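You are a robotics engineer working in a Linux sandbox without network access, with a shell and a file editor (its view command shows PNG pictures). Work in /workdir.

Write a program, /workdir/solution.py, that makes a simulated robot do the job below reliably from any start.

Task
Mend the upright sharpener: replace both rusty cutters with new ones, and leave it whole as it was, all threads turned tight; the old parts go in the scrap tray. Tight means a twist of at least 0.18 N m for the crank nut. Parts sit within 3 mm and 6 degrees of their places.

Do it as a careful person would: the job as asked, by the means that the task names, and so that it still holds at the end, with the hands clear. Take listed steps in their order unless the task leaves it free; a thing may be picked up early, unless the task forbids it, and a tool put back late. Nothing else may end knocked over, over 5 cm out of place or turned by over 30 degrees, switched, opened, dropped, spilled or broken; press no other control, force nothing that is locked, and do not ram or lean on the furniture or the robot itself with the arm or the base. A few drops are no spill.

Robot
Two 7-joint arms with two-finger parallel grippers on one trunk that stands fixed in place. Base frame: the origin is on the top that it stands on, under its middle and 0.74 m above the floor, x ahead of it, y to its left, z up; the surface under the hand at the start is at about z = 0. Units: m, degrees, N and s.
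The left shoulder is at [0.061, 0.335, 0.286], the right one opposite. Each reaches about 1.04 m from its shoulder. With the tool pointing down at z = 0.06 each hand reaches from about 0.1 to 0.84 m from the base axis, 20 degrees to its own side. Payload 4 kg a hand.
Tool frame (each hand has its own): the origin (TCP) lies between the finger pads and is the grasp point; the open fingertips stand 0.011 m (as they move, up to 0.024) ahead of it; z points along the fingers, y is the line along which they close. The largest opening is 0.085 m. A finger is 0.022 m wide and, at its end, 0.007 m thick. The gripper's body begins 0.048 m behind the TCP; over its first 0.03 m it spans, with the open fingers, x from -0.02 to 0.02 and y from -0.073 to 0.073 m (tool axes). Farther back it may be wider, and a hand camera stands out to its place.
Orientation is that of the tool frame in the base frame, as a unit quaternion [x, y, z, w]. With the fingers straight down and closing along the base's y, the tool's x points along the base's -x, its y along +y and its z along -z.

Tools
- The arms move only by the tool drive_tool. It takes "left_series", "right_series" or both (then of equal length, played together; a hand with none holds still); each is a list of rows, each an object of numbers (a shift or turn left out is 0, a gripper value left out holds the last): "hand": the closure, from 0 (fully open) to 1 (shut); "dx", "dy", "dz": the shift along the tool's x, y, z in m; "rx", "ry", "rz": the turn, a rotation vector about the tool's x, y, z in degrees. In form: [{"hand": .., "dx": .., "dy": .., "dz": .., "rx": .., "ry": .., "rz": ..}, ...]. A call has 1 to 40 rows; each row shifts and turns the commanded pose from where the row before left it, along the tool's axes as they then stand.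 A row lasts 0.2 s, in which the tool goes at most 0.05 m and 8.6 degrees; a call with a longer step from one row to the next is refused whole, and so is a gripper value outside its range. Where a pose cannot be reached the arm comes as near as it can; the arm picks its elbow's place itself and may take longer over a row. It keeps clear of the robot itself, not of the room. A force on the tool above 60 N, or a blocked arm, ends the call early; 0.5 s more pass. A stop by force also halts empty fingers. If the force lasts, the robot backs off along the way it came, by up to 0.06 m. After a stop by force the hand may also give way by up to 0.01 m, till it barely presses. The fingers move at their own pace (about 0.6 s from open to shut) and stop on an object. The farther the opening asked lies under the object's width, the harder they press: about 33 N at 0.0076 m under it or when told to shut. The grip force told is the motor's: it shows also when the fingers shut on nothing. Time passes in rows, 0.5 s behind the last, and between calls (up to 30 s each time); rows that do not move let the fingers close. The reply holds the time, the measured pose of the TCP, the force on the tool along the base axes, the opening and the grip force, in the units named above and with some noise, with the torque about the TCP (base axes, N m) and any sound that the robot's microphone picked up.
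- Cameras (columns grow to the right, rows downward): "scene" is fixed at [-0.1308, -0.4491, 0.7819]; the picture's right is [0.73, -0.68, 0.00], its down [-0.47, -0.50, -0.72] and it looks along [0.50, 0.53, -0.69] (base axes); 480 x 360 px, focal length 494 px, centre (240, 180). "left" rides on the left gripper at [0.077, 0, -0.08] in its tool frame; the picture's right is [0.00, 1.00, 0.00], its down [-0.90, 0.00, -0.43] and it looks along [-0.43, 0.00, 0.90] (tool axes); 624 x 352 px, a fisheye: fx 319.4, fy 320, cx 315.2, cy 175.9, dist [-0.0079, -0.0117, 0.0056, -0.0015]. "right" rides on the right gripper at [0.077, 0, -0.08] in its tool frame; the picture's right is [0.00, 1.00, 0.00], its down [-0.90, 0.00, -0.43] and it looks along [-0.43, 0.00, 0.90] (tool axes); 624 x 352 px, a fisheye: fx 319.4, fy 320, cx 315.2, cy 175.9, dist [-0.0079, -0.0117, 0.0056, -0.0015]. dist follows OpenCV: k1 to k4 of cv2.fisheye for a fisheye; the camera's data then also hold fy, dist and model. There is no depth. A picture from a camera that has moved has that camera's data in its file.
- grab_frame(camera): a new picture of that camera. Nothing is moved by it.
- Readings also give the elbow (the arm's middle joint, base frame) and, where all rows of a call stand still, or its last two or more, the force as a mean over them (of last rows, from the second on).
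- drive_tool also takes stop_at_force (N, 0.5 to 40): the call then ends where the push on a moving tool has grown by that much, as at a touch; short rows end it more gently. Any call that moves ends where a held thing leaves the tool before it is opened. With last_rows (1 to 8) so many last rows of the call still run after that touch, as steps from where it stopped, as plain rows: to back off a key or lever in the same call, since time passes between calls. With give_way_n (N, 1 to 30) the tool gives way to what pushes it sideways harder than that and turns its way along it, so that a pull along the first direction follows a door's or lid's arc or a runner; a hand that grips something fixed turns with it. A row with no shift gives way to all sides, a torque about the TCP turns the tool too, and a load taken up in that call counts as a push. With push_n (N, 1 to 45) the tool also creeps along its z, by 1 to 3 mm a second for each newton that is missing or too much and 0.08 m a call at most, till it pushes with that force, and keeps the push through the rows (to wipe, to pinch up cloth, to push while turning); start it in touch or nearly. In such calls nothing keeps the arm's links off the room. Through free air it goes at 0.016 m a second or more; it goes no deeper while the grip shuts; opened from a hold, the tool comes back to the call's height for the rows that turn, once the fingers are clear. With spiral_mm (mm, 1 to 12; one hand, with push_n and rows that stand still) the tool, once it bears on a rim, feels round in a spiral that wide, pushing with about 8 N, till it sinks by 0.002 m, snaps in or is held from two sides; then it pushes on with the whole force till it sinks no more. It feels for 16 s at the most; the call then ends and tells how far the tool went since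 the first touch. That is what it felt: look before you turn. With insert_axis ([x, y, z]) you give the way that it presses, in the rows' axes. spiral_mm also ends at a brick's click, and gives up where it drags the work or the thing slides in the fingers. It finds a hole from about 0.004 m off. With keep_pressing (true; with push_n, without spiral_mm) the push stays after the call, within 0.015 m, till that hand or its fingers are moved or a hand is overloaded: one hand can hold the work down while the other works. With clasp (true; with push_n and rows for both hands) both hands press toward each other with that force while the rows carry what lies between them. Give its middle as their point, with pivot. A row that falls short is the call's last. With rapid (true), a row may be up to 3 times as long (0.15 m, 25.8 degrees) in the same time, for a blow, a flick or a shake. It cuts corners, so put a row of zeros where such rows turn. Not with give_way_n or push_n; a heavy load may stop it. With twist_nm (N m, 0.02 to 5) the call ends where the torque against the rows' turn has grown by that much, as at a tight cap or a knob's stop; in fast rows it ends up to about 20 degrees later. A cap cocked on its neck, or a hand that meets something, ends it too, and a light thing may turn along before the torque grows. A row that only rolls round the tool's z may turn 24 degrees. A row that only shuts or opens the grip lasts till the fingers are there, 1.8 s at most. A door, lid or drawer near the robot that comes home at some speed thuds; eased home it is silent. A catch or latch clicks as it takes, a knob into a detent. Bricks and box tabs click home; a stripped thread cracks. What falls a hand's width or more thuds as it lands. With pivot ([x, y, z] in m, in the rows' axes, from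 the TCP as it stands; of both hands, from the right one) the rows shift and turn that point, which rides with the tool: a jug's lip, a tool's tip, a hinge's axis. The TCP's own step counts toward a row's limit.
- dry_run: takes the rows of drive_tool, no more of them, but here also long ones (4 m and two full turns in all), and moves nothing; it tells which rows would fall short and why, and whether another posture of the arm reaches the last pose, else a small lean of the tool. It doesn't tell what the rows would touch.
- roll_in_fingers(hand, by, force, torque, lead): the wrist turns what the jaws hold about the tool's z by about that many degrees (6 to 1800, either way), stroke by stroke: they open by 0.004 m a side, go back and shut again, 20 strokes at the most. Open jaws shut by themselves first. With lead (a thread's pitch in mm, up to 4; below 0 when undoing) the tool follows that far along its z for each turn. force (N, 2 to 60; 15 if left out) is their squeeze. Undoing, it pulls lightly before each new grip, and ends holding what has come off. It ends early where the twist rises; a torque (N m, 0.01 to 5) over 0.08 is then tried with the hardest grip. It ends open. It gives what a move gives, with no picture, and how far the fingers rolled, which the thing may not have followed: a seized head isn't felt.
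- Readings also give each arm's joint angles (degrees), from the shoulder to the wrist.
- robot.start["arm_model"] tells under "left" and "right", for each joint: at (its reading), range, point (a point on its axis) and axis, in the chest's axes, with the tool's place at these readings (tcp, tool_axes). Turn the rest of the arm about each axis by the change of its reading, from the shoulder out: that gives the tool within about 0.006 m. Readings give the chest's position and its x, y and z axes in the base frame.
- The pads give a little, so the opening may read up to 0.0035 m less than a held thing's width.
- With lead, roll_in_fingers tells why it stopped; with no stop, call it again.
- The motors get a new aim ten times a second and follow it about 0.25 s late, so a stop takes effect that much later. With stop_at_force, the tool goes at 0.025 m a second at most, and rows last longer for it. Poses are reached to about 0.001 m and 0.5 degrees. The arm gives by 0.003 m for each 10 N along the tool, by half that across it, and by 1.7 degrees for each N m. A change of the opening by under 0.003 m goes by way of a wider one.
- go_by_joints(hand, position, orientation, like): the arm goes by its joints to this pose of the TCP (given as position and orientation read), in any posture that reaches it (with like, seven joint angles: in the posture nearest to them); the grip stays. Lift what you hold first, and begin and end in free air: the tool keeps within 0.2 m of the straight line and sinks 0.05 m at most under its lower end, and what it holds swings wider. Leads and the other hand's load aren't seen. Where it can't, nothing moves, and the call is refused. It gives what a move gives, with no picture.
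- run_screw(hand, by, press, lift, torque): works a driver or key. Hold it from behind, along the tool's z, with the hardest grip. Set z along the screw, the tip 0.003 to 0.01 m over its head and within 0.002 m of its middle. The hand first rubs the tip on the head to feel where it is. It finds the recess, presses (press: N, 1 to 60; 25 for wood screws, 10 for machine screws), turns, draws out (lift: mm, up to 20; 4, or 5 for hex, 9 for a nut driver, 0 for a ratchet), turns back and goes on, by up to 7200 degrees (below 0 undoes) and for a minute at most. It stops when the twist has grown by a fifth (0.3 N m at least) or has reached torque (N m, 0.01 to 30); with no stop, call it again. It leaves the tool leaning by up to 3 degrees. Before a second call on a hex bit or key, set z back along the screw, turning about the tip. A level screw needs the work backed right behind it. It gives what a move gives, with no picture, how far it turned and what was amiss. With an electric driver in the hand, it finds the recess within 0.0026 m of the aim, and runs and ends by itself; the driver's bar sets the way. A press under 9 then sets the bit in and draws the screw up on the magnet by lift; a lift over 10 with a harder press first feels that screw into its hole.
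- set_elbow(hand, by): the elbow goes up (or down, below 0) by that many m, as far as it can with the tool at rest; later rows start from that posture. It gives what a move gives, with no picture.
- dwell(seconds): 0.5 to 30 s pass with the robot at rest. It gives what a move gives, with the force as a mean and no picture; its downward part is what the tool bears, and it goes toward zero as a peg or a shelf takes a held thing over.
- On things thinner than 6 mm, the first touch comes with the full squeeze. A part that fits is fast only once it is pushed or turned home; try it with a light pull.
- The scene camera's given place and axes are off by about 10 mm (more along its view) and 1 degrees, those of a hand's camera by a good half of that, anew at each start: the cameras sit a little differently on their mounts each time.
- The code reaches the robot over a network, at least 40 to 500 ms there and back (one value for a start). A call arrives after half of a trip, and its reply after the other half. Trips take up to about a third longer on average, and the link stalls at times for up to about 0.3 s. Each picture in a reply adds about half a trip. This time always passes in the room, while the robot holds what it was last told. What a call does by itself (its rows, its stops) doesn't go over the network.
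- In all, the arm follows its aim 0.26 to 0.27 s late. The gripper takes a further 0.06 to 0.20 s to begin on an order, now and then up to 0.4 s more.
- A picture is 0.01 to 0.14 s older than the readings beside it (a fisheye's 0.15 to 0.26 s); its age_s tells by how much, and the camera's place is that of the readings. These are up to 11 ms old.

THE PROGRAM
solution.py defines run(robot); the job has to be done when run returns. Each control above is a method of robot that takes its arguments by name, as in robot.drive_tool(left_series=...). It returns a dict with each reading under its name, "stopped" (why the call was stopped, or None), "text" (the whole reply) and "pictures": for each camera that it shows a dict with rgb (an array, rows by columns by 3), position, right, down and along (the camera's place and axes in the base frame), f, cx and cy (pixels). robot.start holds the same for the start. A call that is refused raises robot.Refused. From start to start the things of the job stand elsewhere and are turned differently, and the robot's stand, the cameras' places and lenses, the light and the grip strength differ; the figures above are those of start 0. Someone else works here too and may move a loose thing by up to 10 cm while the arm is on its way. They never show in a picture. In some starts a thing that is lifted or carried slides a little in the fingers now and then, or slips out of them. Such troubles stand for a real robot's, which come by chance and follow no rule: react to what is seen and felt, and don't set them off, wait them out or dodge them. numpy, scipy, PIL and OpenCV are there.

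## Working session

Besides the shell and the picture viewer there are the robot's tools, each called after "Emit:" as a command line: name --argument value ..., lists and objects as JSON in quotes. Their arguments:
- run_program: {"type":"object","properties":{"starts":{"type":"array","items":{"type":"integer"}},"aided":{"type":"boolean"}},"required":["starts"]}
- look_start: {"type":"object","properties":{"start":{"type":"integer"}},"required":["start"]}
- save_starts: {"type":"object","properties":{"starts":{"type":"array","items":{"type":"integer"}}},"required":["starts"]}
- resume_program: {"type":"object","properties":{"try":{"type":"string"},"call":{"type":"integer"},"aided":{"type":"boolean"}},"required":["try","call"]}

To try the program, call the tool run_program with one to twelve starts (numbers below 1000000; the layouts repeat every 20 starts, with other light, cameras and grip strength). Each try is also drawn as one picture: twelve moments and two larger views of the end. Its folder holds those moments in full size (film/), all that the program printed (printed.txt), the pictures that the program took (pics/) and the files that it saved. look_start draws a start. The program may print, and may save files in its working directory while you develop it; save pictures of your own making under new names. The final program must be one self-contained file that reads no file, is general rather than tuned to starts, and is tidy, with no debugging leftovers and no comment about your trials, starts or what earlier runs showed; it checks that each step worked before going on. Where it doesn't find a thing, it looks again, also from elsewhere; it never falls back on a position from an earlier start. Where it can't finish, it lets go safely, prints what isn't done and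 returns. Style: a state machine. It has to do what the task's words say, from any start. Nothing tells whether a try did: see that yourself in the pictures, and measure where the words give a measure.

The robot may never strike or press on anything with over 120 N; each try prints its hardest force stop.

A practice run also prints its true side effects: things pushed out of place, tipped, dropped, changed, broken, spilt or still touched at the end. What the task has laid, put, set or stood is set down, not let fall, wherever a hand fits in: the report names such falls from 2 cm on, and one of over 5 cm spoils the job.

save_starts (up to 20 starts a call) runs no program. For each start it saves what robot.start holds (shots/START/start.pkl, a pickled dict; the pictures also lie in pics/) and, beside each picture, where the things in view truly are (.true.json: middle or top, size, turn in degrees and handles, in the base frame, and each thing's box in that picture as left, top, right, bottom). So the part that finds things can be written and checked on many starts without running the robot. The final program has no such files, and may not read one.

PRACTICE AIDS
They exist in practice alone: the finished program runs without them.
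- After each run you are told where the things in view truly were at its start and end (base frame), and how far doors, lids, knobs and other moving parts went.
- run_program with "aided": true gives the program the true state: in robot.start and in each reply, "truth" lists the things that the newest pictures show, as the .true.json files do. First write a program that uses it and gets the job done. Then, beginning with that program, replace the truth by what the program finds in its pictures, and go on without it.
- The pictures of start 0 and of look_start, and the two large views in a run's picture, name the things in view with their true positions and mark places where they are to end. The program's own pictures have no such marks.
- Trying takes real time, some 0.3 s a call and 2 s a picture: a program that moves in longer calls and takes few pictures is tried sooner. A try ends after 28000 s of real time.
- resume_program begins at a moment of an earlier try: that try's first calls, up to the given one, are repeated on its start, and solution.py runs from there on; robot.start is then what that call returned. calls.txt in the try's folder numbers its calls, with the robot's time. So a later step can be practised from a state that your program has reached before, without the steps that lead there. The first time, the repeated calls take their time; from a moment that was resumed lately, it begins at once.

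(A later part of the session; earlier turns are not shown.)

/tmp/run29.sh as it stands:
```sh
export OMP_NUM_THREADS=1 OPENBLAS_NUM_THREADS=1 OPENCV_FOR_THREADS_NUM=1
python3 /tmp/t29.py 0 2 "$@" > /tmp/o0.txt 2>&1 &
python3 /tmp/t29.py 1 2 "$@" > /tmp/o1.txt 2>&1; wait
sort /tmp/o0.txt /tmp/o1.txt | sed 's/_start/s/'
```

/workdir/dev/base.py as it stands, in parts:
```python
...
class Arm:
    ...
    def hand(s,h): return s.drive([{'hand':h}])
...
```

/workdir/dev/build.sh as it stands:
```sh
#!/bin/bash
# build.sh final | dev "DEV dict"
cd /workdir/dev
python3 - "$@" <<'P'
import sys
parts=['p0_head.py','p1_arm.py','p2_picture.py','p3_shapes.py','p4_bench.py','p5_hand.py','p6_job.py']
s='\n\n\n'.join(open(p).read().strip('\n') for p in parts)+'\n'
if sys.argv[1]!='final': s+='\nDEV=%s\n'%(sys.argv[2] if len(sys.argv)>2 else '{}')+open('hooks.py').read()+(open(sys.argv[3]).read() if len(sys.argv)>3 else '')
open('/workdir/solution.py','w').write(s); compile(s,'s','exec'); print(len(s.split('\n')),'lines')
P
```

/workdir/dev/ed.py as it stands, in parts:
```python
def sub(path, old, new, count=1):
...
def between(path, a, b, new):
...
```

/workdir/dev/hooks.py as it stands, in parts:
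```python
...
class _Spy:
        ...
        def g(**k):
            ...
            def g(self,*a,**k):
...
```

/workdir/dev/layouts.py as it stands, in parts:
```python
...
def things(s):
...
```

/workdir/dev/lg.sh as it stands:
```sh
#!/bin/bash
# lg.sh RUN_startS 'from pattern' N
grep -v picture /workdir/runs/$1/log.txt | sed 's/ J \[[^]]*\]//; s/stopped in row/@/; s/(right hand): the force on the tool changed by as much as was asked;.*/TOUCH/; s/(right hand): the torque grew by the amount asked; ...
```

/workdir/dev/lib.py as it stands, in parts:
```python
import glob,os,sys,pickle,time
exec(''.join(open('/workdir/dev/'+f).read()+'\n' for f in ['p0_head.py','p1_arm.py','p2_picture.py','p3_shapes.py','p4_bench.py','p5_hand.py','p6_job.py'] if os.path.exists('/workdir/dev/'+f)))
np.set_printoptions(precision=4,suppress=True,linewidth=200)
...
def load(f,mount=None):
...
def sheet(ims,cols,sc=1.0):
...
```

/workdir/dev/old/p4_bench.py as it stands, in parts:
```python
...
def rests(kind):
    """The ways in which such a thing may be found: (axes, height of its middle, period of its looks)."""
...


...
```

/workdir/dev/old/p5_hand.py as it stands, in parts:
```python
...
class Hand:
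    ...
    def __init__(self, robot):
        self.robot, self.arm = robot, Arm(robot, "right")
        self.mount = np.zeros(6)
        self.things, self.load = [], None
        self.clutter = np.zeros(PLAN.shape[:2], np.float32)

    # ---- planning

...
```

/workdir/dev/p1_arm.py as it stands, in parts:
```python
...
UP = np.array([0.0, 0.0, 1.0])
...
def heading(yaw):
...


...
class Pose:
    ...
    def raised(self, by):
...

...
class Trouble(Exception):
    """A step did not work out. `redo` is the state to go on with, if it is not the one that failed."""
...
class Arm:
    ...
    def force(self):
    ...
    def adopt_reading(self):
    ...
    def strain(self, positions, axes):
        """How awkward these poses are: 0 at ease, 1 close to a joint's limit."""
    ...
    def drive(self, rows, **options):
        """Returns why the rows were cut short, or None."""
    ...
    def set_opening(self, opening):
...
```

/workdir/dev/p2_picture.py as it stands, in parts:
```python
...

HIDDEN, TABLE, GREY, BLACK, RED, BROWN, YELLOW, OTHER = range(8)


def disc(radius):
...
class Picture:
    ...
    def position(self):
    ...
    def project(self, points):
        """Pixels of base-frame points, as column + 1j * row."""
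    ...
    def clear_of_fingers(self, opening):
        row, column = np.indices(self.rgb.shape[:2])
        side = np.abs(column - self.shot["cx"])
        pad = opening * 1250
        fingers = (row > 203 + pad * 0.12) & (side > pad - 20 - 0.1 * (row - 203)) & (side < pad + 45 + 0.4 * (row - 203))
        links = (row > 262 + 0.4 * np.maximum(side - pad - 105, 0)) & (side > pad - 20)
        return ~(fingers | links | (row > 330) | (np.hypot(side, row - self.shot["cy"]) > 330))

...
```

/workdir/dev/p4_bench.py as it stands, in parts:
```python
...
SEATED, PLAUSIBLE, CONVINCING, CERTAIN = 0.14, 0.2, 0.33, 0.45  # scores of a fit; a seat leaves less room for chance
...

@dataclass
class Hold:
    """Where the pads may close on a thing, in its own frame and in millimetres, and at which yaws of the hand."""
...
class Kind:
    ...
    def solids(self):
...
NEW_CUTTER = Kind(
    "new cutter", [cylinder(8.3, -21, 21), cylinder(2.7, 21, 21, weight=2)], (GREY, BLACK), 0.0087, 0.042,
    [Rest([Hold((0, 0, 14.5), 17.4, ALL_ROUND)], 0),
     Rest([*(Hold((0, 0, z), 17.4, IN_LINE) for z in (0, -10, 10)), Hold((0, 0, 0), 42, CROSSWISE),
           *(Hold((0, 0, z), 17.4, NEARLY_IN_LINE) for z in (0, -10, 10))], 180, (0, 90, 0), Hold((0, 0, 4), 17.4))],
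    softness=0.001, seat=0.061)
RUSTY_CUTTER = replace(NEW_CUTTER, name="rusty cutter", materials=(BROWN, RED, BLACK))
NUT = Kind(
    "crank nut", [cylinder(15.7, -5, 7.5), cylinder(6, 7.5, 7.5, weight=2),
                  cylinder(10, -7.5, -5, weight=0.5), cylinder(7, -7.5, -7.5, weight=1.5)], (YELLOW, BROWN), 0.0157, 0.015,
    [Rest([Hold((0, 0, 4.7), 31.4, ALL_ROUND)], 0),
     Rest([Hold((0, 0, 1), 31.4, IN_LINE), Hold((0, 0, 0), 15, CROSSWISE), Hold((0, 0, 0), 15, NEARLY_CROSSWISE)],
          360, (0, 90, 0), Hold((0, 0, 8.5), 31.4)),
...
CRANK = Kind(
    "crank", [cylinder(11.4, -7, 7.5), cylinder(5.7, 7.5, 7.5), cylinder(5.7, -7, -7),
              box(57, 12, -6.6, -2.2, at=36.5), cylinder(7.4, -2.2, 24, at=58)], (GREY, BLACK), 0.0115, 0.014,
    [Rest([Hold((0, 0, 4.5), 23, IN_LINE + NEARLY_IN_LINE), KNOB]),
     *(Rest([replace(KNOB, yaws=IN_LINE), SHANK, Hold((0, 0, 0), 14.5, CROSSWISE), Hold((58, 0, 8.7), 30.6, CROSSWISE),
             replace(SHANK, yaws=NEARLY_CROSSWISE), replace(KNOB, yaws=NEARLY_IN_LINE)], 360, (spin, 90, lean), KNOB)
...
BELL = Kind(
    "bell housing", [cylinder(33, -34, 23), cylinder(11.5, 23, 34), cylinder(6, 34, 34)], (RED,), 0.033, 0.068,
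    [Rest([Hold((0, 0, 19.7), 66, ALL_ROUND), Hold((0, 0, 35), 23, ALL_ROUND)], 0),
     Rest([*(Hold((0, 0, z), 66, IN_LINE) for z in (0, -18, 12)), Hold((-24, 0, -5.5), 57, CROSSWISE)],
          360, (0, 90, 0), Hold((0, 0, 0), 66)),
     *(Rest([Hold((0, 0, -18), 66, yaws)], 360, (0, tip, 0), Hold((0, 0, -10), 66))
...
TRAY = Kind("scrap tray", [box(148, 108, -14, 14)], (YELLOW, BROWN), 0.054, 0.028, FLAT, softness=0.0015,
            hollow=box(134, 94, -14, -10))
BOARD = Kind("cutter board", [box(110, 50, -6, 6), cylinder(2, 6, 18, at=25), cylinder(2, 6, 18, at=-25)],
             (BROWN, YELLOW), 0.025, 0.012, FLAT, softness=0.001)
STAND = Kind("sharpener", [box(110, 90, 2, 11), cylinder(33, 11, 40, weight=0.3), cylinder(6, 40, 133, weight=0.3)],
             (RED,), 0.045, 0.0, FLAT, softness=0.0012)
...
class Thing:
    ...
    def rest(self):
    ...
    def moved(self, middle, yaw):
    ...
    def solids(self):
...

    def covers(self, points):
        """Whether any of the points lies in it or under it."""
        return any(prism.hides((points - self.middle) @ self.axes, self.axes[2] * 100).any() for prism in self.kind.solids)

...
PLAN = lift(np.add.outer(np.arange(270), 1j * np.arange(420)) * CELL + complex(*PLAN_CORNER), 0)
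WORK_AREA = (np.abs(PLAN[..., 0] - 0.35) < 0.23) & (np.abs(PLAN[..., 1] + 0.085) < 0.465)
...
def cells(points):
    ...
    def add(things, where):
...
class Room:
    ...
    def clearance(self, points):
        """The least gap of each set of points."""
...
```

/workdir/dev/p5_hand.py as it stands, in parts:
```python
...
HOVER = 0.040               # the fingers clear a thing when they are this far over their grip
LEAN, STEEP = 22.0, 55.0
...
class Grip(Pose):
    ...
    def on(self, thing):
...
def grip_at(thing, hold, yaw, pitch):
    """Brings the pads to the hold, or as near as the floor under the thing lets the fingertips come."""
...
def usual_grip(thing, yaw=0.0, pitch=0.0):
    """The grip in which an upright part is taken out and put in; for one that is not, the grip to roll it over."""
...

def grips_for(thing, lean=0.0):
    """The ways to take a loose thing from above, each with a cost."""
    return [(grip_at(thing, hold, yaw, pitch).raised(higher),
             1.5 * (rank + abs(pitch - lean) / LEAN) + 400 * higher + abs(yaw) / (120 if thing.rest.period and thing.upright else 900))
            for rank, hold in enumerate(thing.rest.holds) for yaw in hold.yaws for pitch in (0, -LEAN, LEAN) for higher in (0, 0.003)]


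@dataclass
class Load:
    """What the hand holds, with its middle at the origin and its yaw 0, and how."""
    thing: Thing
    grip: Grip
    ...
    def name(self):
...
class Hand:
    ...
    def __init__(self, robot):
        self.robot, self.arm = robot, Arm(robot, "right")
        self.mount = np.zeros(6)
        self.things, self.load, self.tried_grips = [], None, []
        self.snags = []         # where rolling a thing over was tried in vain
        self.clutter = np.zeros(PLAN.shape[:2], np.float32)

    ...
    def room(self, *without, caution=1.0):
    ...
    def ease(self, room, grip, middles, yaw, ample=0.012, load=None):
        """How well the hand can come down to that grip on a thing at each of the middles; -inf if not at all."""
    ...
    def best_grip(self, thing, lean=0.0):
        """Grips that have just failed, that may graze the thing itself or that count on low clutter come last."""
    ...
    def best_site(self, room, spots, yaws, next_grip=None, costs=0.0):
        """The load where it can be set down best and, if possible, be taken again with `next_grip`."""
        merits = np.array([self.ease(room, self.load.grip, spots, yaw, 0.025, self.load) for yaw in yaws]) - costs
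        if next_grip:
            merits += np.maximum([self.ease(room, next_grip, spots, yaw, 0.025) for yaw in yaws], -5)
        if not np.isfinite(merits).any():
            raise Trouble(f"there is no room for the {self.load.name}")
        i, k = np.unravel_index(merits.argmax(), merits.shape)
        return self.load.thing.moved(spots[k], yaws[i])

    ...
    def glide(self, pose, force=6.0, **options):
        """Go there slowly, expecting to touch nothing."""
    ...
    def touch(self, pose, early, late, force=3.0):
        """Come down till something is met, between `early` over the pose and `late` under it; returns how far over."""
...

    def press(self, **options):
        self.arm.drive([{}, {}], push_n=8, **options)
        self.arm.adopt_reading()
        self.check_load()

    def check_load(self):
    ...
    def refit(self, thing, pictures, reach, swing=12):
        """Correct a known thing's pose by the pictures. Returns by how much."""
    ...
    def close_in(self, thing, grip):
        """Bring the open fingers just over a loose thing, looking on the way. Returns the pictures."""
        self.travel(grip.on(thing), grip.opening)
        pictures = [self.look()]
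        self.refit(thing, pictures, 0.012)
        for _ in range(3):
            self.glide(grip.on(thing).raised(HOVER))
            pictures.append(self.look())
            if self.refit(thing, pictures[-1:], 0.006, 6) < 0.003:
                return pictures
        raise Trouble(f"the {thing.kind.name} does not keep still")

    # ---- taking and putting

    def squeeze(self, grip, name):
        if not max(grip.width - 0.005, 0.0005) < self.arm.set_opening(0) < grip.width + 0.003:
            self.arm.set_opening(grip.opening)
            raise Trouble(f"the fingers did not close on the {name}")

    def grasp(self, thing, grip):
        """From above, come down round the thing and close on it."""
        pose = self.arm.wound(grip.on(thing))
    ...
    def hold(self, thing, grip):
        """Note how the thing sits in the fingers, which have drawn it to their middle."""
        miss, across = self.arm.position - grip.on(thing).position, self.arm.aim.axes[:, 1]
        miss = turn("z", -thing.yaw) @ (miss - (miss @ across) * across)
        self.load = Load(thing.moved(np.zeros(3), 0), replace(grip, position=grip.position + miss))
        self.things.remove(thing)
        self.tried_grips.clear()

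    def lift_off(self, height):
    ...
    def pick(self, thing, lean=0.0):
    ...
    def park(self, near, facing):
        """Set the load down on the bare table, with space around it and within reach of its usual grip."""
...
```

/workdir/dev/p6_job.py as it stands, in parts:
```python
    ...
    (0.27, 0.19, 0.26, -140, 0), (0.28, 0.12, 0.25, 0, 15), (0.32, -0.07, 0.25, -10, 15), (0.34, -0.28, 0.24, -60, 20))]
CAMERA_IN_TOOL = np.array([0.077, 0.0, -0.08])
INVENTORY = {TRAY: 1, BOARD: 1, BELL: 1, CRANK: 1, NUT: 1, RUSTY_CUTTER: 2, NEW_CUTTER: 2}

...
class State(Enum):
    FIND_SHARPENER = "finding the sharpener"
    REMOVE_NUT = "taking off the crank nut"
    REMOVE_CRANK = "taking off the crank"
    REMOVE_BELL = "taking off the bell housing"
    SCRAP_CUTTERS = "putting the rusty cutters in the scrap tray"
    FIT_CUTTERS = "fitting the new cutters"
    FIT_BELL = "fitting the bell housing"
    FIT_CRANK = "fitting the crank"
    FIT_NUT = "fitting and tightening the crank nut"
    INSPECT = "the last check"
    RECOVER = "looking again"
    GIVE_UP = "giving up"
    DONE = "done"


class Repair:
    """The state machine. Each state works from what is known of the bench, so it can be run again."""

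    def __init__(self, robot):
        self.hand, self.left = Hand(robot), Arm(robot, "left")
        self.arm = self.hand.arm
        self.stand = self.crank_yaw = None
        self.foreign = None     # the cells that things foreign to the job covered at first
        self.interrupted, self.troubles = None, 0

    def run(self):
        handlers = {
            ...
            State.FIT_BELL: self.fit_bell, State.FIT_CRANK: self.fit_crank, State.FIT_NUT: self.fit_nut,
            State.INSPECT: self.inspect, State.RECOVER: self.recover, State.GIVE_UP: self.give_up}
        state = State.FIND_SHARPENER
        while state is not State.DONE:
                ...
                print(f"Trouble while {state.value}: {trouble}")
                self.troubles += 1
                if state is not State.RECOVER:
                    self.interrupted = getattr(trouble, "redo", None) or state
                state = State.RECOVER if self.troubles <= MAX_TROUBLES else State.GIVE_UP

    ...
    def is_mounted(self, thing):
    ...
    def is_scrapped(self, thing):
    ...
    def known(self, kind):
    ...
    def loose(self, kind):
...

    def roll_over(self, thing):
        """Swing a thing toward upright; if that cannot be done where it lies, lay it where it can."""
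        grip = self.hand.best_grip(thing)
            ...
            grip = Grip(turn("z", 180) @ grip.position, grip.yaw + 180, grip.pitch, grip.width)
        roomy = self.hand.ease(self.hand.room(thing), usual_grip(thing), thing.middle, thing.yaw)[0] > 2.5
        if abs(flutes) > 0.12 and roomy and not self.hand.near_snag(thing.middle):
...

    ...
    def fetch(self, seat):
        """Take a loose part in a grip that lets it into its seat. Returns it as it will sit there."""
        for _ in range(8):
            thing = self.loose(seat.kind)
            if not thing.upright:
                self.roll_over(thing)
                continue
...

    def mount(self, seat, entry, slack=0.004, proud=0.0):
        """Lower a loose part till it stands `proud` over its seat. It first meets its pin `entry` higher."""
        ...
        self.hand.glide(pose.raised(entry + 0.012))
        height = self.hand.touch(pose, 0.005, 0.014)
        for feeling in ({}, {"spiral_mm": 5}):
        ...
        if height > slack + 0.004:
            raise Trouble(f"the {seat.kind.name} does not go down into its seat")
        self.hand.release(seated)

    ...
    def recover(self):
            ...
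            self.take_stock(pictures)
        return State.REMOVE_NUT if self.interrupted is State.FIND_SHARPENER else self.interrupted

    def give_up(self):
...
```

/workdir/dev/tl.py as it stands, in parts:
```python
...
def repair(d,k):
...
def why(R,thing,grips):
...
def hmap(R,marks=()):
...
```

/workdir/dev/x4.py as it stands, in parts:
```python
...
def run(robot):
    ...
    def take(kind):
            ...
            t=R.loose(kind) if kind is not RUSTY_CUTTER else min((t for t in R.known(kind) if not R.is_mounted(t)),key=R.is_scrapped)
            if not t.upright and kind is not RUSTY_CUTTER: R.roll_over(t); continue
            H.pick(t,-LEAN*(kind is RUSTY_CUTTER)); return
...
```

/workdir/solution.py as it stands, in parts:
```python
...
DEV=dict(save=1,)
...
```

View /tmp/m.png

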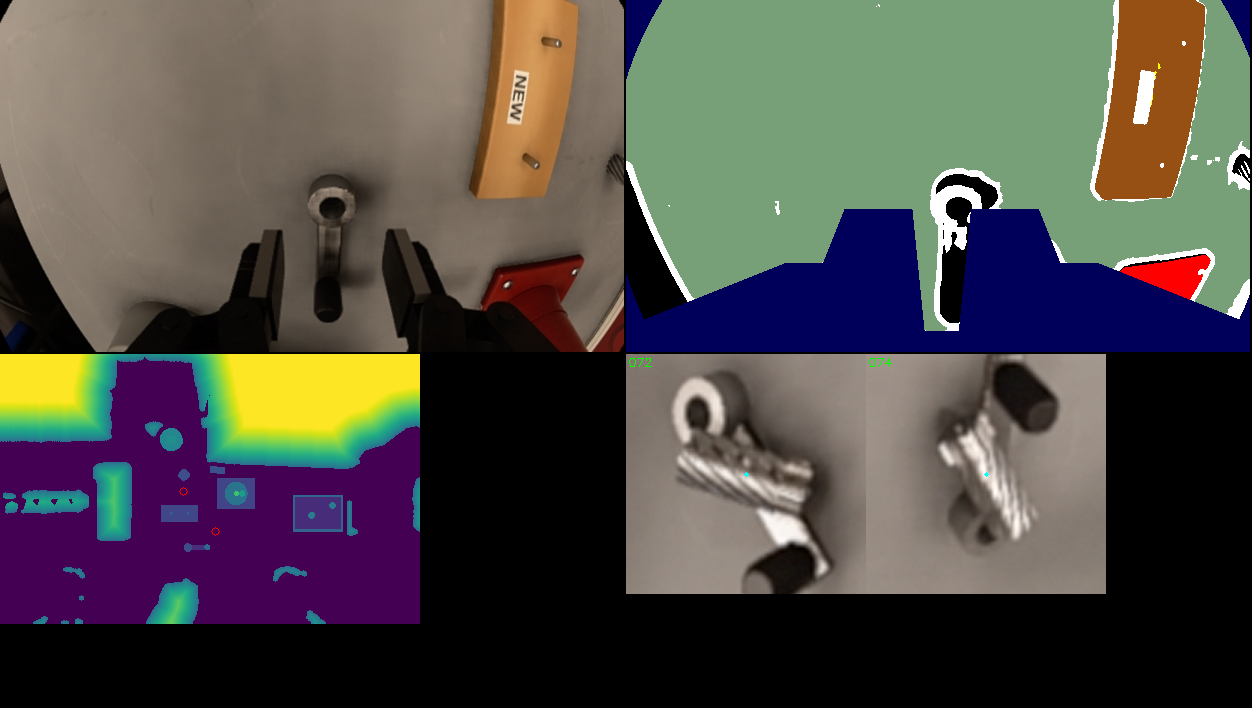

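```bash
cd /workdir/dev; cat > /tmp/t32.py <<'P'
exec(open('/workdir/dev/tl.py').read())
d='/workdir/runs/030_start108'; R=repair(d,47); H=R.hand
c=H.things[-1]; H.things.remove(c); room=H.room()
for t,l in ((c.moved(np.array([0.216,-0.108,0.0083]),-59),'site'),(c.moved(np.array([0.2167,-0.1081,0.0083]),-60),'seen'),(c.moved(np.array([0.2165,-0.1063,0.0083]),-63),'seen'),(c.moved(np.array([0.336,-0.012,0.0083]),-89),'first')):
    for flip in (0,180):
        u=t.moved(t.middle,t.yaw+flip); g=usual_grip(u); p=g.on(u)
        print(l,flip,H.ease(room,g,u.middle,u.yaw),H.ease(room,g,u.middle,u.yaw,0.025),H.arm.strain(p.position,p.axes))
spots=PLAN[::4,::4][WORK_AREA[::4,::4]]+0.0083*UP; g=usual_grip(c)
E=np.array([H.ease(room,g,spots,y) for y in range(-180,180,15)]); E2=np.array([H.ease(room,g,spots,y,0.025) for y in range(-180,180,15)])
space=room.clearance(spots[:,None]*(1,1,0))-0.0087
print((E.max(0)>2.5).sum(),(E.max(0)>3.3).sum(),(E2.max(0)>2.5).sum(),(E2.max(0)>3.3).sum(),len(spots))
im=hmap(R).copy()
for s,e,e2 in zip(spots,E.max(0),E2.max(0)):
    i,k=cells(s)
    if e>2.5: cv2.circle(im,(int(419-k),int(269-i)),1,(255,0,0) if e2>3 else (255,255,255),-1)
sheet([im],1,2); print('done')
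P
rm -f /tmp/m.png; python3 /tmp/t32.py; ./lg.sh 030_start108 'roll_over new cutter . 0.3369' 45 200
```

```text
site 0 [2.492] [1.0022] 0.3038937092604268
site 180 [-inf] [-inf] 0.0
seen 0 [2.2541] [0.8623] 0.352749837947128
seen 180 [-inf] [-inf] 0.0
seen 0 [0.1576] [-0.2411] 0.536407381945993
seen 180 [-inf] [-inf] 0.0
first 0 [0.4374] [-0.0592] 0.4464267969444965
first 180 [-inf] [-inf] 1.1117175083430653
125 92 33 9 3003
done
> roll_over new cutter [ 0.3369 -0.013   0.0083] y-92 L
> close_in new cutter [ 0.3369 -0.013   0.0083] y-92 L
  #282 [703]  3r  [0.3352, -0.0133, 0.1691] y-178.6 p0.2 F [0.2, -0.2, 0.6] Tz 0.02 w 0.0589  
  #283 [706]  12r  [0.3377, -0.0132, 0.1683] y-92.3 p0.1 F [-0.1, -0.3, 0.6] Tz 0.03 w 0.0347  
  #284 [707]  1r  [0.3376, -0.0131, 0.1683] y-92.3 p0.1 F [0.0, -0.1, 0.6] Tz 0.02 w 0.0347  
  fit new cutter 0.66 [ 0.3369 -0.0131  0.0083] y-90.2 shift [ 0. -0.] err [ 0.9 -0.1] -178.0 89
  #286 [712]  3r {'saf': 6.0} [0.3371, -0.0138, 0.0641] y-90.3 p-0.1 F [-0.1, -0.6, 0.6] Tz 0.04 w 0.0347  
  #287 [714]  1r  [0.3375, -0.0135, 0.0646] y-90.3 p-0.0 F [-0.4, -0.1, 0.0] Tz 0.02 w 0.0347  
  fit new cutter 0.74 [ 0.3374 -0.0192  0.0083] y-90.9 shift [ 0.5 -6.2] err [ 1.4 -6.2] -178.0 89
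  #289 [715]  1r {'saf': 6.0} [0.3378, -0.0192, 0.0659] y-90.8 p-0.0 F [0.3, -0.6, 0.4] Tz -0.04 w 0.0347  
  #290 [716]  1r  [0.3376, -0.0192, 0.0658] y-90.8 p-0.0 F [0.3, 0.2, 0.9] Tz -0.01 w 0.0347  
  fit new cutter 0.74 [ 0.3374 -0.0189  0.0083] y-90.4 shift [0.  0.3] err [ 1.4 -5.9] -178.0 89
  slant -1 0.33
  slant 1 -0.0
> grasp new cutter [ 0.3374 -0.0189  0.0083] y-90 L
  #292 [720]  1r {'saf': 4.0} [0.3372, -0.0185, 0.0271] y-90.3 p0.1 F [0.0, -0.4, -0.7] Tz 0.01 w 0.0347  
  #293 [721]  1r  [0.3372, -0.0185, 0.0273] y-90.3 p0.1 F [-0.9, -0.5, -0.4] Tz -0.01 w 0.0181  
> hold new cutter [ 0.3374 -0.0189  0.0083] y-90 L
  load Grip(position=array([-0.0003,  0.    ,  0.019 ]), yaw=0, pitch=0, width=0.0174)
  #294 [723]  1r {'saf': 15.0} [0.3384, -0.0193, 0.0471] y-90.4 p0.1 F [0.6, -0.1, -1.6] Tz -0.05 w 0.0181  
> park
> set_down new cutter [ 0.216  -0.108   0.0083] y-59 L
  #295 [728]  4r  [0.3365, -0.0175, 0.1789] y-90.3 p0.1 F [0.0, 0.8, -0.5] Tz -0.04 w 0.0181  
  #296 [730]  5r  [0.2129, -0.1079, 0.1766] y-58.8 p-0.2 F [-0.4, 0.2, -0.1] Tz 0.01 w 0.0181  
> touch
  #297 [736]  4r {'saf': 5.0} [0.2126, -0.1074, 0.0347] y-58.8 p-0.2 F [0.7, -0.1, -1.4] Tz -0.02 w 0.0181  
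  #298 [738]  12r {'saf': 3.0} [0.2154, -0.1078, 0.0271] y-58.8 p-0.2 F [0.0, 0.2, 0.6] Tz -0.01 w 0.0181 @ 6 TOUCH
< touch -0.0002
> release new cutter [ 0.216  -0.108   0.0083] y-59 L
  #299 [740]  1r  [0.2155, -0.1079, 0.0271] y-58.9 p0.3 F [0.4, -0.6, -0.7] Tz -0.01 w 0.034  
  #300 [742]  1r {'saf': 6.0} [0.2166, -0.1085, 0.0674] y-58.9 p0.3 F [0.9, -0.3, 0.5] Tz 0.0 w 0.034  
  #301 [743]  1r  [0.2163, -0.1086, 0.0671] y-58.9 p0.3 F [-0.5, 0.4, 0.6] Tz 0.01 w 0.034  
  fit new cutter 0.74 [ 0.2167 -0.1081  0.0083] y-60.2 shift [ 0.7 -0.1] err [ 3.7 -5.1] -148.0 89
> roll_over new cutter [ 0.2167 -0.1081  0.0083] y-60 L
> close_in new cutter [ 0.2167 -0.1081  0.0083] y-60 L
  #303 [747]  3r  [0.2154, -0.1064, 0.1731] y-58.8 p-0.2 F [0.0, 0.6, 0.6] Tz 0.02 w 0.034  
  #304 [748]  2r  [0.2163, -0.1058, 0.1729] y-59.9 p-0.2 F [0.2, -0.2, 0.2] Tz 0.01 w 0.034  
  #305 [749]  1r  [0.2163, -0.1059, 0.1729] y-59.9 p-0.2 F [1.0, 0.0, 0.7] Tz 0.03 w 0.034  
  fit new cutter 0.65 [ 0.213  -0.1033  0.0083] y-58.2 shift [-3.7  4.9] err [ 0.  -0.3] -148.0 89
  #307 [755]  3r {'saf': 6.0} [0.2129, -0.1019, 0.0656] y-57.9 p-0.2 F [0.0, 0.1, 0.2] Tz 0.03 w 0.034  
  #308 [756]  1r  [0.2129, -0.1018, 0.0654] y-57.9 p-0.2 F [-0.5, 0.0, -0.2] Tz -0.04 w 0.034  
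  fit new cutter 0.71 [ 0.2127 -0.1018  0.0083] y-57.4 shift [-0.3  1.5] err [-0.3  1.2] -148.0 89
  slant -1 0.37
  slant 1 -0.01
> grasp new cutter [ 0.2127 -0.1018  0.0083] y-57 L
```

View /tmp/m.png

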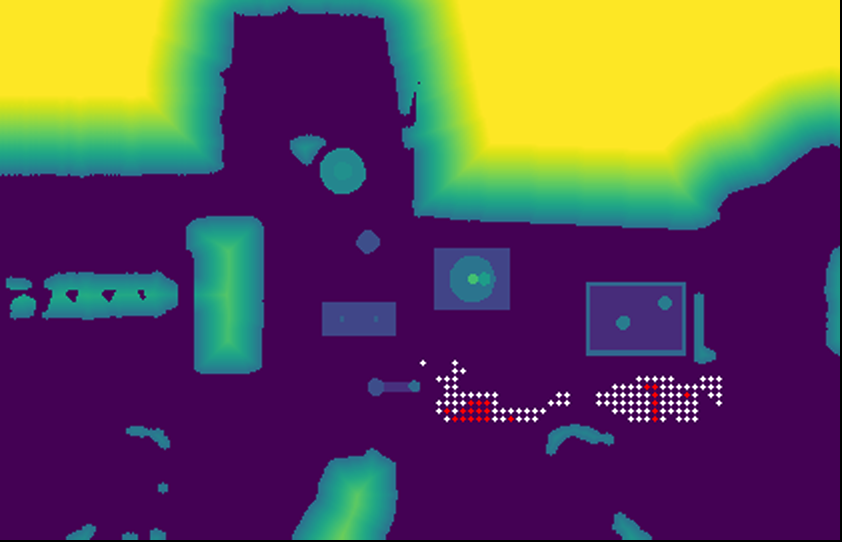

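```bash
cd /workdir/dev; python3 - <<'P'
exec(open('/workdir/dev/ed.py').read())
# (a) close_in
sub('p5_hand.py','''                return pictures
        raise Trouble(f"the {thing.kind.name} does not keep still")
''','''                return pictures
        self.refit(thing, pictures, 0.006, 6)       # they disagree one by one
        return pictures
''')
# (b) sinking
sub('p5_hand.py','''    def press(self, **options):
        self.arm.drive([{}, {}], push_n=8, **options)
        self.arm.adopt_reading()
        self.check_load()
''','''    def sink(self, pose, slack):
        """Bring the load down to the pose; if it hangs on the way, press, then feel round. Returns how far over it stays."""
        height = self.touch(pose, 0.005, 0.014)
        for feeling in ({}, {"spiral_mm": 5}):
            if height > slack:
                self.arm.drive([{}, {}], push_n=8, **feeling)
                self.arm.adopt_reading()
                self.check_load()
                height = self.arm.position[2] - pose.position[2]
                if height > slack and self.arm.force[2] < 3:
                    height = self.touch(pose, min(height, 0.005), 0.014)
        return height
''')
between('p6_job.py','''        height = self.hand.touch(pose, 0.005, 0.014)''','''            raise Trouble(f"the {seat.kind.name} does not go down''','''        if self.hand.sink(pose, slack) > slack + 0.004:
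''')
sub('p5_hand.py','''        self.arm.set_opening(grip.opening)
        self.glide(self.arm.aim.raised(HOVER))

    def set_down''','''        self.arm.set_opening(grip.opening)
        with suppress(OutOfReach):      # feeling round leaves the commanded pose a little aside
            self.glide(self.arm.aim.raised(HOVER))

    def set_down''')
# (c) finger mask
sub('p2_picture.py','''        side = np.abs(column - self.shot["cx"])
''','''        side = np.abs(column - self.project(self.shot["position"] + self.stated_axes @ TCP_IN_CAMERA).real)
''')
sub('p2_picture.py','''(np.hypot(side, row - self.shot["cy"]) > 330))''','''(np.hypot(column - self.shot["cx"], row - self.shot["cy"]) > 330))''')
sub('p2_picture.py','''HIDDEN, TABLE, GREY, BLACK, RED, BROWN, YELLOW, OTHER = range(8)
''','''HIDDEN, TABLE, GREY, BLACK, RED, BROWN, YELLOW, OTHER = range(8)
CAMERA_IN_TOOL, TCP_IN_CAMERA = np.array([0.077, 0.0, -0.08]), np.array([0.0, 0.035, 0.105])
''')
sub('p6_job.py','CAMERA_IN_TOOL = np.array([0.077, 0.0, -0.08])\n','')
# (d) sites for rolling over
sub('p5_hand.py','''            merits += np.maximum([self.ease(room, next_grip, spots, yaw, 0.025) for yaw in yaws], -5)
''','''            weight = 3 if next_grip.pitch == STEEP else 1
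            merits += weight * np.maximum([self.ease(room, next_grip, spots, yaw, 0.025) for yaw in yaws], -5)
''')
sub('p6_job.py','''    def roll_over(self, thing):
        """Swing a thing toward upright; if that cannot be done where it lies, lay it where it can."""''','''    def roll_over(self, thing, least_ease):
        """Swing a thing toward upright; if that cannot be done with that ease where it lies, lay it where it can."""''')
sub('p6_job.py','thing.middle, thing.yaw)[0] > 2.5','thing.middle, thing.yaw)[0] > least_ease')
sub('p6_job.py','''        for _ in range(8):
            thing = self.loose(seat.kind)
            if not thing.upright:
                self.roll_over(thing)''','''        for attempt in range(8):
            thing = self.loose(seat.kind)
            if not thing.upright:
                self.roll_over(thing, 2.5 - 0.75 * attempt)''')
P
sed -i 's/R.roll_over(t); continue/R.roll_over(t,2.5-0.75*_); continue/' x4.py; grep -n roll_over x3.py; python3 /tmp/t26.py >/dev/null; time bash /tmp/run29.sh cutter
```

```text
021s11 107 new cutte | 0.35 ok, 0.23 X(0.29,-0.58) 15s
021s11 58 rusty cut | 0.69 ok, 0.27 X(0.32,-0.06) 17s
021s11 71 rusty cut | 0.69 ok, 0.25 X(0.32,-0.06) 15s
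021s13 53 new cutte | 0.59 ok, 0.57 ok, 0.18 X(0.03,0.30) 12s
021s19 48 rusty cut | 0.67 ok, 0.63 ok, 0.27 X(0.70,-0.31) 16s
021s19 63 rusty cut | 0.68 ok, 0.65 ok, 0.31 X(0.37,0.04) 14s
021s19 84 new cutte | 0.33 off12/1, 0.28 off9/1 10s
024s14 53 rusty cut | 0.65 ok, 0.64 ok, 0.28 X(0.37,-0.01) 15s
024s8 36 rusty cut | 0.72 ok, 0.48 ok, 0.22 X(0.37,-0.18) 18s
027s2 34 rusty cut | 0.62 ok, 0.24 X(0.37,0.02) 15s
027s2 60 new cutte | 0.56 ok, 0.50 ok, 0.36 X(0.01,0.06) 12s
027s8 53 rusty cut | 0.53 ok, 0.46 ok, 0.22 X(0.37,-0.17) 14s
027s9 74 new cutte | 0.63 ok, 0.54 ok, 0.23 X(0.51,-0.49) 11s
027s9 96 new cutte | 0.34 off7/1, 0.17 off17/1 11s
028s10 101 new cutte | 0.52 ok, 0.44 ok, 0.19 X(0.03,-0.30) 13s
028s10 127 new cutte | 0.51 ok, 0.43 ok, 0.17 off22/1 11s
028s10 147 new cutte | 0.67 off4/1, 0.50 ok, 0.28 off14/1 14s
028s10 173 new cutte | 0.58 ok, 0.52 ok, 0.17 X(0.03,-0.29) 13s
028s10 193 new cutte | 0.48 ok, 0.40 ok, 0.12 X(0.25,0.26) 14s
028s10 238 new cutte | 0.48 ok, 0.14 X(0.17,-0.59) 11s
028s10 34 rusty cut | 0.58 ok, 0.26 X(0.37,0.09) 12s
028s10 60 new cutte | 0.60 ok, 0.54 ok, 0.12 X(0.72,0.45) 11s
028s10 80 new cutte | 0.60 ok, 0.50 ok, 0.11 X(0.27,0.24) 11s
028s12 105 new cutte | 0.46 ok, 0.39 off4/1, 0.30 off18/1 14s
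028s12 144 new cutte | 0.61 ok, 0.47 ok, 0.20 X(0.03,-0.29) 15s
028s12 164 new cutte | 0.59 ok, 0.46 ok, 0.11 X(0.25,0.20) 14s
028s12 184 new cutte | 0.48 ok, 0.47 ok, 0.15 X(0.19,-0.61) 12s
028s12 205 new cutte | 0.47 ok, 0.25 off4/8, 0.20 X(0.02,-0.30) 12s
028s12 231 new cutte | 0.56 ok, 0.21 ok, 0.11 X(0.27,-0.60) 13s
028s12 34 rusty cut | 0.67 ok, 0.27 X(0.03,0.00) 13s
028s12 60 new cutte | 0.53 ok, 0.48 ok, 0.20 off18/1 14s
028s12 80 new cutte | 0.47 ok, 0.47 ok, 0.32 off17/1 13s
029s10 113 new cutte | 0.56 ok, 0.56 ok, 0.24 X(0.65,0.45) 12s
029s10 29 rusty cut | 0.62 ok, 0.16 X(0.37,0.05) 13s
029s10 49 rusty cut | 0.64 ok, 0.27 X(0.37,0.08) 13s
029s10 73 new cutte | 0.59 ok, 0.54 ok, 0.27 X(0.65,0.45) 13s
029s10 93 new cutte | 0.60 ok, 0.58 ok, 0.26 X(0.65,0.45) 14s
029s12 113 new cutte | 0.51 ok, 0.50 ok, 0.17 X(0.05,-0.29) 15s
029s12 29 rusty cut | 0.60 ok, 0.23 X(-0.01,0.03) 14s
029s12 49 rusty cut | 0.61 ok, 0.06 X(0.01,0.03) 13s
029s12 73 new cutte | 0.54 ok, 0.48 ok, 0.30 X(-0.01,0.07) 12s
029s12 93 new cutte | 0.54 ok, 0.49 ok, 0.18 off24/1 16s
029s7 62 rusty cut | 0.59 ok, 0.34 X(0.32,-0.06) 13s
030s108 42 new cutte | 0.49 ok, 0.22 X(0.00,0.33) 12s
030s108 75 new cutte | 0.11 X(0.53,0.01), 0.08 off12/69 10s
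real	5m44.857s
user	10m34.612s
sys	0m2.601s
```

```bash
cd /workdir/dev; python3 - <<'P'
exec(open('/workdir/dev/ed.py').read())
between('p5_hand.py','def grips_for(','@dataclass\nclass Load','''def grips_for(thing, lean=0.0):
    """The ways to take a loose thing from above, each with a cost."""
    for rank, hold in enumerate(thing.rest.holds):
        for yaw, pitch in itertools.product(hold.yaws, (0, -LEAN, LEAN)):
            grip = grip_at(thing, hold, yaw, pitch)
            cost = 1.5 * (rank + abs(pitch - lean) / LEAN) + abs(yaw) / (120 if thing.rest.period and thing.upright else 900)
            for shift, more in ((0 * UP, 0.0), (0.003 * UP, 1.2), (0.006 * heading(yaw), 3.0), (-0.006 * heading(yaw), 3.0)):
                yield replace(grip, position=grip.position + shift), cost + more


''')
sub('p5_hand.py','''        self.things, self.load, self.tried_grips = [], None, []
        self.snags = []         # where rolling a thing over was tried in vain
''','''        self.things, self.load = [], None
        self.tried_grips, self.misses = [], 0       # since the last good grasp
        self.snags = []                             # spots that have given trouble
''')
sub('p5_hand.py','        self.tried_grips.clear()\n','        self.tried_grips, self.misses = [], 0\n')
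sub('p6_job.py','''    GIVE_UP = "giving up"
''','''    MAKE_WAY = "moving a part out of the way"
    GIVE_UP = "giving up"
''')
sub('p6_job.py','''class Repair:''','''WANTED = {State.SCRAP_CUTTERS: RUSTY_CUTTER, State.FIT_CUTTERS: NEW_CUTTER, State.FIT_BELL: BELL, State.FIT_CRANK: CRANK}


class Repair:''')
sub('p6_job.py','''            State.INSPECT: self.inspect, State.RECOVER: self.recover, State.GIVE_UP: self.give_up}''','''            State.INSPECT: self.inspect, State.RECOVER: self.recover, State.MAKE_WAY: self.make_way,
            State.GIVE_UP: self.give_up}''')
sub('p6_job.py','''                self.troubles += 1
                if state is not State.RECOVER:''','''                self.troubles += 1
                self.hand.misses += 1
                if state not in (State.RECOVER, State.MAKE_WAY):''')
sub('p6_job.py','''        return State.REMOVE_NUT if self.interrupted is State.FIND_SHARPENER else self.interrupted
''','''        if self.hand.misses >= 2 and self.interrupted in WANTED:
            return State.MAKE_WAY
        return State.REMOVE_NUT if self.interrupted is State.FIND_SHARPENER else self.interrupted

    def make_way(self):
        """Move a part that hems in the wanted one or, if that is not clearly seen, may hide it."""
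        kind, self.hand.misses = WANTED[self.interrupted], 0
        parts = [thing for thing in self.hand.things if thing.kind.seat and not (self.is_mounted(thing) or self.is_scrapped(thing))]
        wanted = [part for part in parts if part.kind is kind]
        if len(self.known(kind)) == INVENTORY[kind] and all(part.score > CONVINCING for part in wanted):
            parts = [part for part in parts if any(part.gap_to(other) < 0.04 for other in wanted)]
        parts = [part for part in parts if part.kind is not kind]
        if not parts:
            return self.interrupted
        part = min(parts, key=lambda part: (self.shifted.count(part.kind), part.score))
        self.shifted.append(part.kind)
        self.hand.snags.append(part.middle)
        self.hand.pick(part)
        self.park()
        return State.RECOVER
''')
sub('p6_job.py','''        self.interrupted, self.troubles = None, 0
''','''        self.shifted = []       # the kinds of parts that were moved out of the way
        self.interrupted, self.troubles = None, 0
''')
sub('p4_bench.py','''    def covers(self, points):''','''    def gap_to(self, other):
        return np.linalg.norm(np.vstack(self.solids())[:, None] - np.vstack(other.solids()), axis=2).min()

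    def covers(self, points):''')
P
cat > /tmp/t33.py <<'P'
exec(open('/workdir/dev/tl.py').read())
d='/workdir/runs/029_start7'; R=repair(d,62); H=R.hand
t=[t for t in R.known(RUSTY_CUTTER) if not R.is_mounted(t)][0]; print(t.middle,t.yaw)
t0=time.time()
try: print(H.best_grip(t,-LEAN))
except Trouble as e: print(e); why(R,t,[g for g in grips_for(t) if abs(g[0].yaw)==90])
print(time.time()-t0)
d='/workdir/runs/030_start108'; R=repair(d,47); H=R.hand; c=H.things[-1]; g=H.best_grip(c); H.things.remove(c); H.load=Load(c.moved(np.zeros(3),0),g)
H.set_down=lambda s:print('site',s.middle,s.yaw,H.ease(H.room(),usual_grip(s),s.middle,s.yaw)); R.park()
P
python3 /tmp/t33.py; cat /tmp/t16.py
```

```text
[ 0.3884 -0.0372  0.0083] 95.0
Grip(position=array([0.    , 0.0104, 0.0177]), yaw=90, pitch=22.0, width=0.042)
1.5682451725006104
site [ 0.336  -0.012   0.0083] -90.00000000000001 [0.782]
exec(open('/tmp/t11.py').read().split("if __name__")[0])
seen=set()
for f in sorted(glob.glob('/workdir/runs/0*/k_013.pkl'),reverse=True):
    d=f[:-10]; s=int(d.split('start')[1])
    if s in seen: continue
    seen.add(s); R=repair(d,13); H=R.hand; out=[]
    H.set_down=lambda site:(H.things.append(site),out.append('%s %.2f,%.2f'%(site.kind.name[-4:],*site.middle[:2])))
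    H.look=lambda:None; V=[]; H.travel=lambda p,o=None:V.append((round(p.position[2],2),p.pitch)); R.views_of(R.stand.middle)
    for k in (NUT,CRANK,BELL):
        t=R.known(k)[0]; H.things.remove(t); H.load=Load(t.moved(np.zeros(3),0),usual_grip(t)); R.park()
    for k in (NEW_CUTTER,):
        t=Thing(k,np.zeros(3),k.rests[1].axes); H.load=Load(t,grips_for(t)[0][0]); t0=time.time(); R.park(); c=H.things.pop(); out[-1]+=' y%.0f e%.1f'%(c.yaw,H.ease(H.room(),usual_grip(c),c.middle,c.yaw)[0])
    print(s,[v for v in V if v not in ((.17,0),(.18,0),(.17,15))],len(V),'; '.join(out),'%.1f'%(time.time()-t0))
```

```bash
cd /workdir/dev; cat > /tmp/t34.py <<'P'
exec(open('/workdir/dev/tl.py').read())
seen=set(); D=[]
for f in sorted(glob.glob('/workdir/runs/0*/k_013.pkl'),reverse=True):
    d=f[:-10]; s=int(d.split('start')[1])%20
    if s not in seen: seen.add(s); D.append((s,d))
for s,d in sorted(D)[int(sys.argv[1])::2]:
    R=repair(d,13); H=R.hand; out=[]
    H.set_down=lambda site:(H.things.append(site),out.append('%s %.2f,%.2f'%(site.kind.name[-4:],*site.middle[:2])))
    for k in (NUT,CRANK,BELL):
        t=R.known(k)[0]; H.things.remove(t); H.load=Load(t.moved(np.zeros(3),0),usual_grip(t)); R.park()
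    t=Thing(NEW_CUTTER,np.zeros(3),NEW_CUTTER.rests[1].axes)
    for h,y in ((0,0),(0,180),(3,90),(3,-90)):
        H.load=Load(t,grip_at(t,t.rest.holds[h],y,0)); R.park(); c=H.things.pop(); out[-1]=out[-1][5:]+' y%.0f e%.1f'%(c.yaw,H.ease(H.room(),usual_grip(c),c.middle,c.yaw)[0])
    print('%2d'%s,'; '.join(out),flush=True)
P
export OMP_NUM_THREADS=1 OPENBLAS_NUM_THREADS=1 OPENCV_FOR_THREADS_NUM=1
python3 /tmp/t34.py 0 > /tmp/o0.txt 2>&1 & python3 /tmp/t34.py 1 > /tmp/o1.txt 2>&1; wait; sort /tmp/o0.txt /tmp/o1.txt
```

```text
 0  nut 0.40,0.11; rank 0.17,0.02; sing 0.14,0.13; 0.36,0.18 y-75 e4.0; 0.37,0.19 y-75 e4.0; 0.37,0.19 y-75 e4.0; 0.37,0.19 y-75 e4.0
 1  nut 0.20,0.02; rank 0.25,0.11; sing 0.14,0.12; 0.17,-0.10 y-30 e4.0; 0.18,-0.06 y-45 e4.0; 0.48,-0.42 y120 e4.0; 0.18,-0.06 y-45 e4.0
 2  nut 0.20,0.07; rank 0.20,-0.02; sing 0.43,-0.16; 0.16,0.14 y-60 e4.0; 0.17,0.17 y-15 e4.0; 0.16,0.14 y-60 e4.0; 0.16,0.14 y-60 e4.0
 3  nut 0.20,-0.02; rank 0.41,0.05; sing 0.41,-0.22; 0.37,0.12 y-75 e4.0; 0.17,0.06 y-15 e4.0; 0.37,0.12 y-75 e4.0; 0.37,0.12 y-75 e4.0
 4  nut 0.37,0.14; rank 0.16,0.06; sing 0.14,0.17; 0.18,-0.08 y-30 e4.0; 0.18,-0.08 y-30 e4.0; 0.54,-0.50 y120 e4.0; 0.18,-0.08 y-30 e4.0
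 5  nut 0.37,-0.12; rank 0.12,0.14; sing 0.40,-0.23; 0.19,-0.06 y-45 e4.0; 0.17,-0.04 y-45 e4.0; 0.55,-0.35 y120 e4.0; 0.16,-0.06 y-30 e4.0
 6  nut 0.35,0.11; rank 0.37,-0.13; sing 0.40,-0.37; 0.54,-0.50 y120 e4.0; 0.17,-0.08 y-45 e3.8; 0.31,0.19 y-75 e4.0; 0.31,0.19 y-75 e4.0
 7  nut 0.32,0.13; rank 0.12,0.12; sing 0.38,-0.41; 0.31,-0.48 y-150 e3.4; 0.31,-0.48 y-150 e3.4; 0.31,-0.48 y-150 e3.4; 0.28,-0.48 y-150 e3.4
 8  nut 0.38,-0.01; rank 0.17,-0.02; sing 0.49,0.02; 0.22,-0.11 y-60 e2.2; 0.22,-0.11 y-60 e2.2; 0.34,-0.01 y-90 e0.4; 0.23,-0.11 y-60 e0.7
 9  nut 0.28,0.07; rank 0.35,0.13; sing 0.24,0.16; 0.31,-0.48 y-150 e3.4; 0.31,-0.48 y-150 e3.4; 0.31,-0.48 y-150 e3.4; 0.31,-0.48 y-150 e3.4
10  nut 0.20,0.04; rank 0.18,0.14; sing 0.40,-0.06; 0.19,-0.04 y-45 e4.0; 0.17,-0.04 y-30 e4.0; 0.18,0.23 y-75 e4.0; 0.17,-0.04 y-30 e4.0
11  nut 0.37,-0.23; rank 0.12,0.12; sing 0.42,-0.32; 0.52,-0.50 y105 e4.0; 0.30,-0.18 y-30 e4.0; 0.32,-0.52 y60 e4.0; 0.55,-0.50 y120 e4.0
12  nut 0.20,-0.02; rank 0.20,0.08; sing 0.12,0.14; 0.17,-0.10 y-30 e4.0; 0.47,-0.23 y-60 e4.0; 0.58,-0.32 y150 e4.0; 0.49,-0.25 y-60 e3.8
13  nut 0.20,0.02; rank 0.40,-0.18; sing 0.46,-0.32; 0.18,-0.07 y-30 e4.0; 0.18,-0.06 y-45 e4.0; 0.36,0.19 y-120 e4.0; 0.18,-0.06 y-45 e4.0
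14  nut 0.20,0.02; rank 0.40,-0.18; sing 0.14,0.12; 0.18,-0.07 y-30 e4.0; 0.18,-0.06 y-45 e4.0; 0.36,-0.46 y45 e4.0; 0.18,-0.06 y-45 e4.0
15  nut 0.20,0.02; rank 0.42,-0.13; sing 0.43,-0.29; 0.22,-0.08 y-45 e4.0; 0.22,-0.08 y-45 e4.0; 0.12,0.17 y-60 e4.0; 0.12,0.16 y-60 e4.0
16  nut 0.34,0.01; rank 0.38,-0.37; sing 0.50,-0.37; 0.35,-0.54 y-165 e3.3; 0.23,-0.54 y-165 e3.5; 0.35,-0.54 y-165 e3.3; 0.35,-0.54 y-165 e3.3
17  nut 0.41,-0.05; rank 0.47,0.02; sing 0.34,-0.53; 0.23,-0.54 y-165 e3.5; 0.23,-0.54 y-165 e3.5; 0.32,-0.32 y60 e3.9; 0.22,-0.54 y-165 e3.6
18  nut 0.41,0.12; rank 0.12,0.12; sing 0.37,-0.47; 0.29,-0.54 y-165 e3.3; 0.23,-0.54 y-165 e3.5; 0.26,-0.54 y-165 e3.4; 0.28,-0.54 y-165 e3.3
19  nut 0.20,-0.02; rank 0.20,0.08; sing 0.41,-0.11; 0.14,0.16 y-60 e4.0; 0.13,0.12 y0 e4.0; 0.13,0.16 y-60 e4.0; 0.14,0.16 y-60 e4.0
```

```bash
cd /workdir/dev; grep -n -B3 -m2 "TROUBLE in set_down\|TROUBLE in mount the new cutter slipped" ../runs/030_start108/log.txt | cut -c1-200 | tail -8; grep -n -A4 "TROUBLE in set_down the new cutter slipped" ../runs/030_start108/log.txt | cut -c1-150; ls ../runs/030_start108 | grep -v "^v_\|^k_"; sed -n '368,378p' ../runs/030_start108/calls.txt | cut -c1-160; grep -l resum *.py tests/* 2>/dev/null
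```

```text
311-  #204 [541]  4r  [0.3167, 0.0941, 0.1983] y-224.8 p-0.1 F [0.1, 0.6, -1.8] Tz 0.0 w 0.0181 J [61, 30, 4, 86, -2, 64, -102]  
312-  #205 [544]  18r  [0.324, -0.0277, 0.1987] y-157.0 p0.1 F [-0.5, -0.1, 0.4] Tz -0.03 w 0.0 J [40, 20, -12, 104, 5, 56, -31] stopped in row 10 (right hand): the held thing left the tool; the comma
313:! TROUBLE in mount the new cutter slipped from the fingers
--
564-> park
565-> set_down new cutter [ 0.216  -0.108   0.0083] y-59 L
566-  #351 [847]  4r  [0.2151, -0.1063, 0.1749] y-55.2 p0.0 F [-0.2, -0.6, -0.4] Tz 0.0 w 0.0 J [8, 12, -54, 127, 14, 47, 54]  
567:! TROUBLE in set_down the new cutter slipped from the fingers
567:! TROUBLE in set_down the new cutter slipped from the fingers
568-! TROUBLE in park the new cutter slipped from the fingers
569-! TROUBLE in roll_over the new cutter slipped from the fingers
570-! TROUBLE in fetch the new cutter slipped from the fingers
571-! TROUBLE in mount the new cutter slipped from the fingers
calls.pkl
calls.txt
film
film.png
log.txt
pics
printed.txt
solution.py
368 876.8 s drive_tool
369 877.8 s drive_tool
370 878.1 s grab_frame
371 883.5 s drive_tool
372 884.5 s drive_tool
373 884.8 s grab_frame
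374 887.9 s drive_tool
375 888.9 s drive_tool
376 889.2 s grab_frame
377 893.6 s drive_tool
378 894.6 s drive_tool
```

```bash
cd /workdir/dev; cat > x5.py <<'P'

# resume: take the knowledge of an earlier try and go on with a recovery
def _find(self):
    d=DEV['dir']; K=pickle.load(open(f"{d}/k_{DEV['k']:03d}.pkl",'rb')); KINDS={k.name:k for k in (NEW_CUTTER,RUSTY_CUTTER,NUT,CRANK,BELL,TRAY,BOARD,STAND)}
    self.hand.things[:]=[Thing(KINDS[n],m,a) for n,m,a in K['things']]; self.stand=self.hand.things[0]; self.crank_yaw=DEV.get('crank',-90)
    self.hand.mount[:]=K['mount']; self.hand.clutter=K['clutter'].astype(np.float32); self.foreign=pickle.load(open(f'{d}/k_013.pkl','rb'))['clutter']>0
    raise Trouble('resumed',State[DEV['state']])
Repair.find_sharpener=_find
_run=run
def run(robot):
    class Rb:
        def __getattr__(s,n): return getattr(robot,n)
    rb=Rb(); st=pickle.load(open('/workdir/shots/0/start.pkl','rb')); rb.start={**{k:st[k] for k in ('arm_model','chest position')},**robot.start}; _run(rb)
P
./build.sh dev "dict(save=1,dir='/workdir/runs/030_start108',k=47,state='FIT_CUTTERS',crank=-89)" x5.py
```

```text
1834 lines
```

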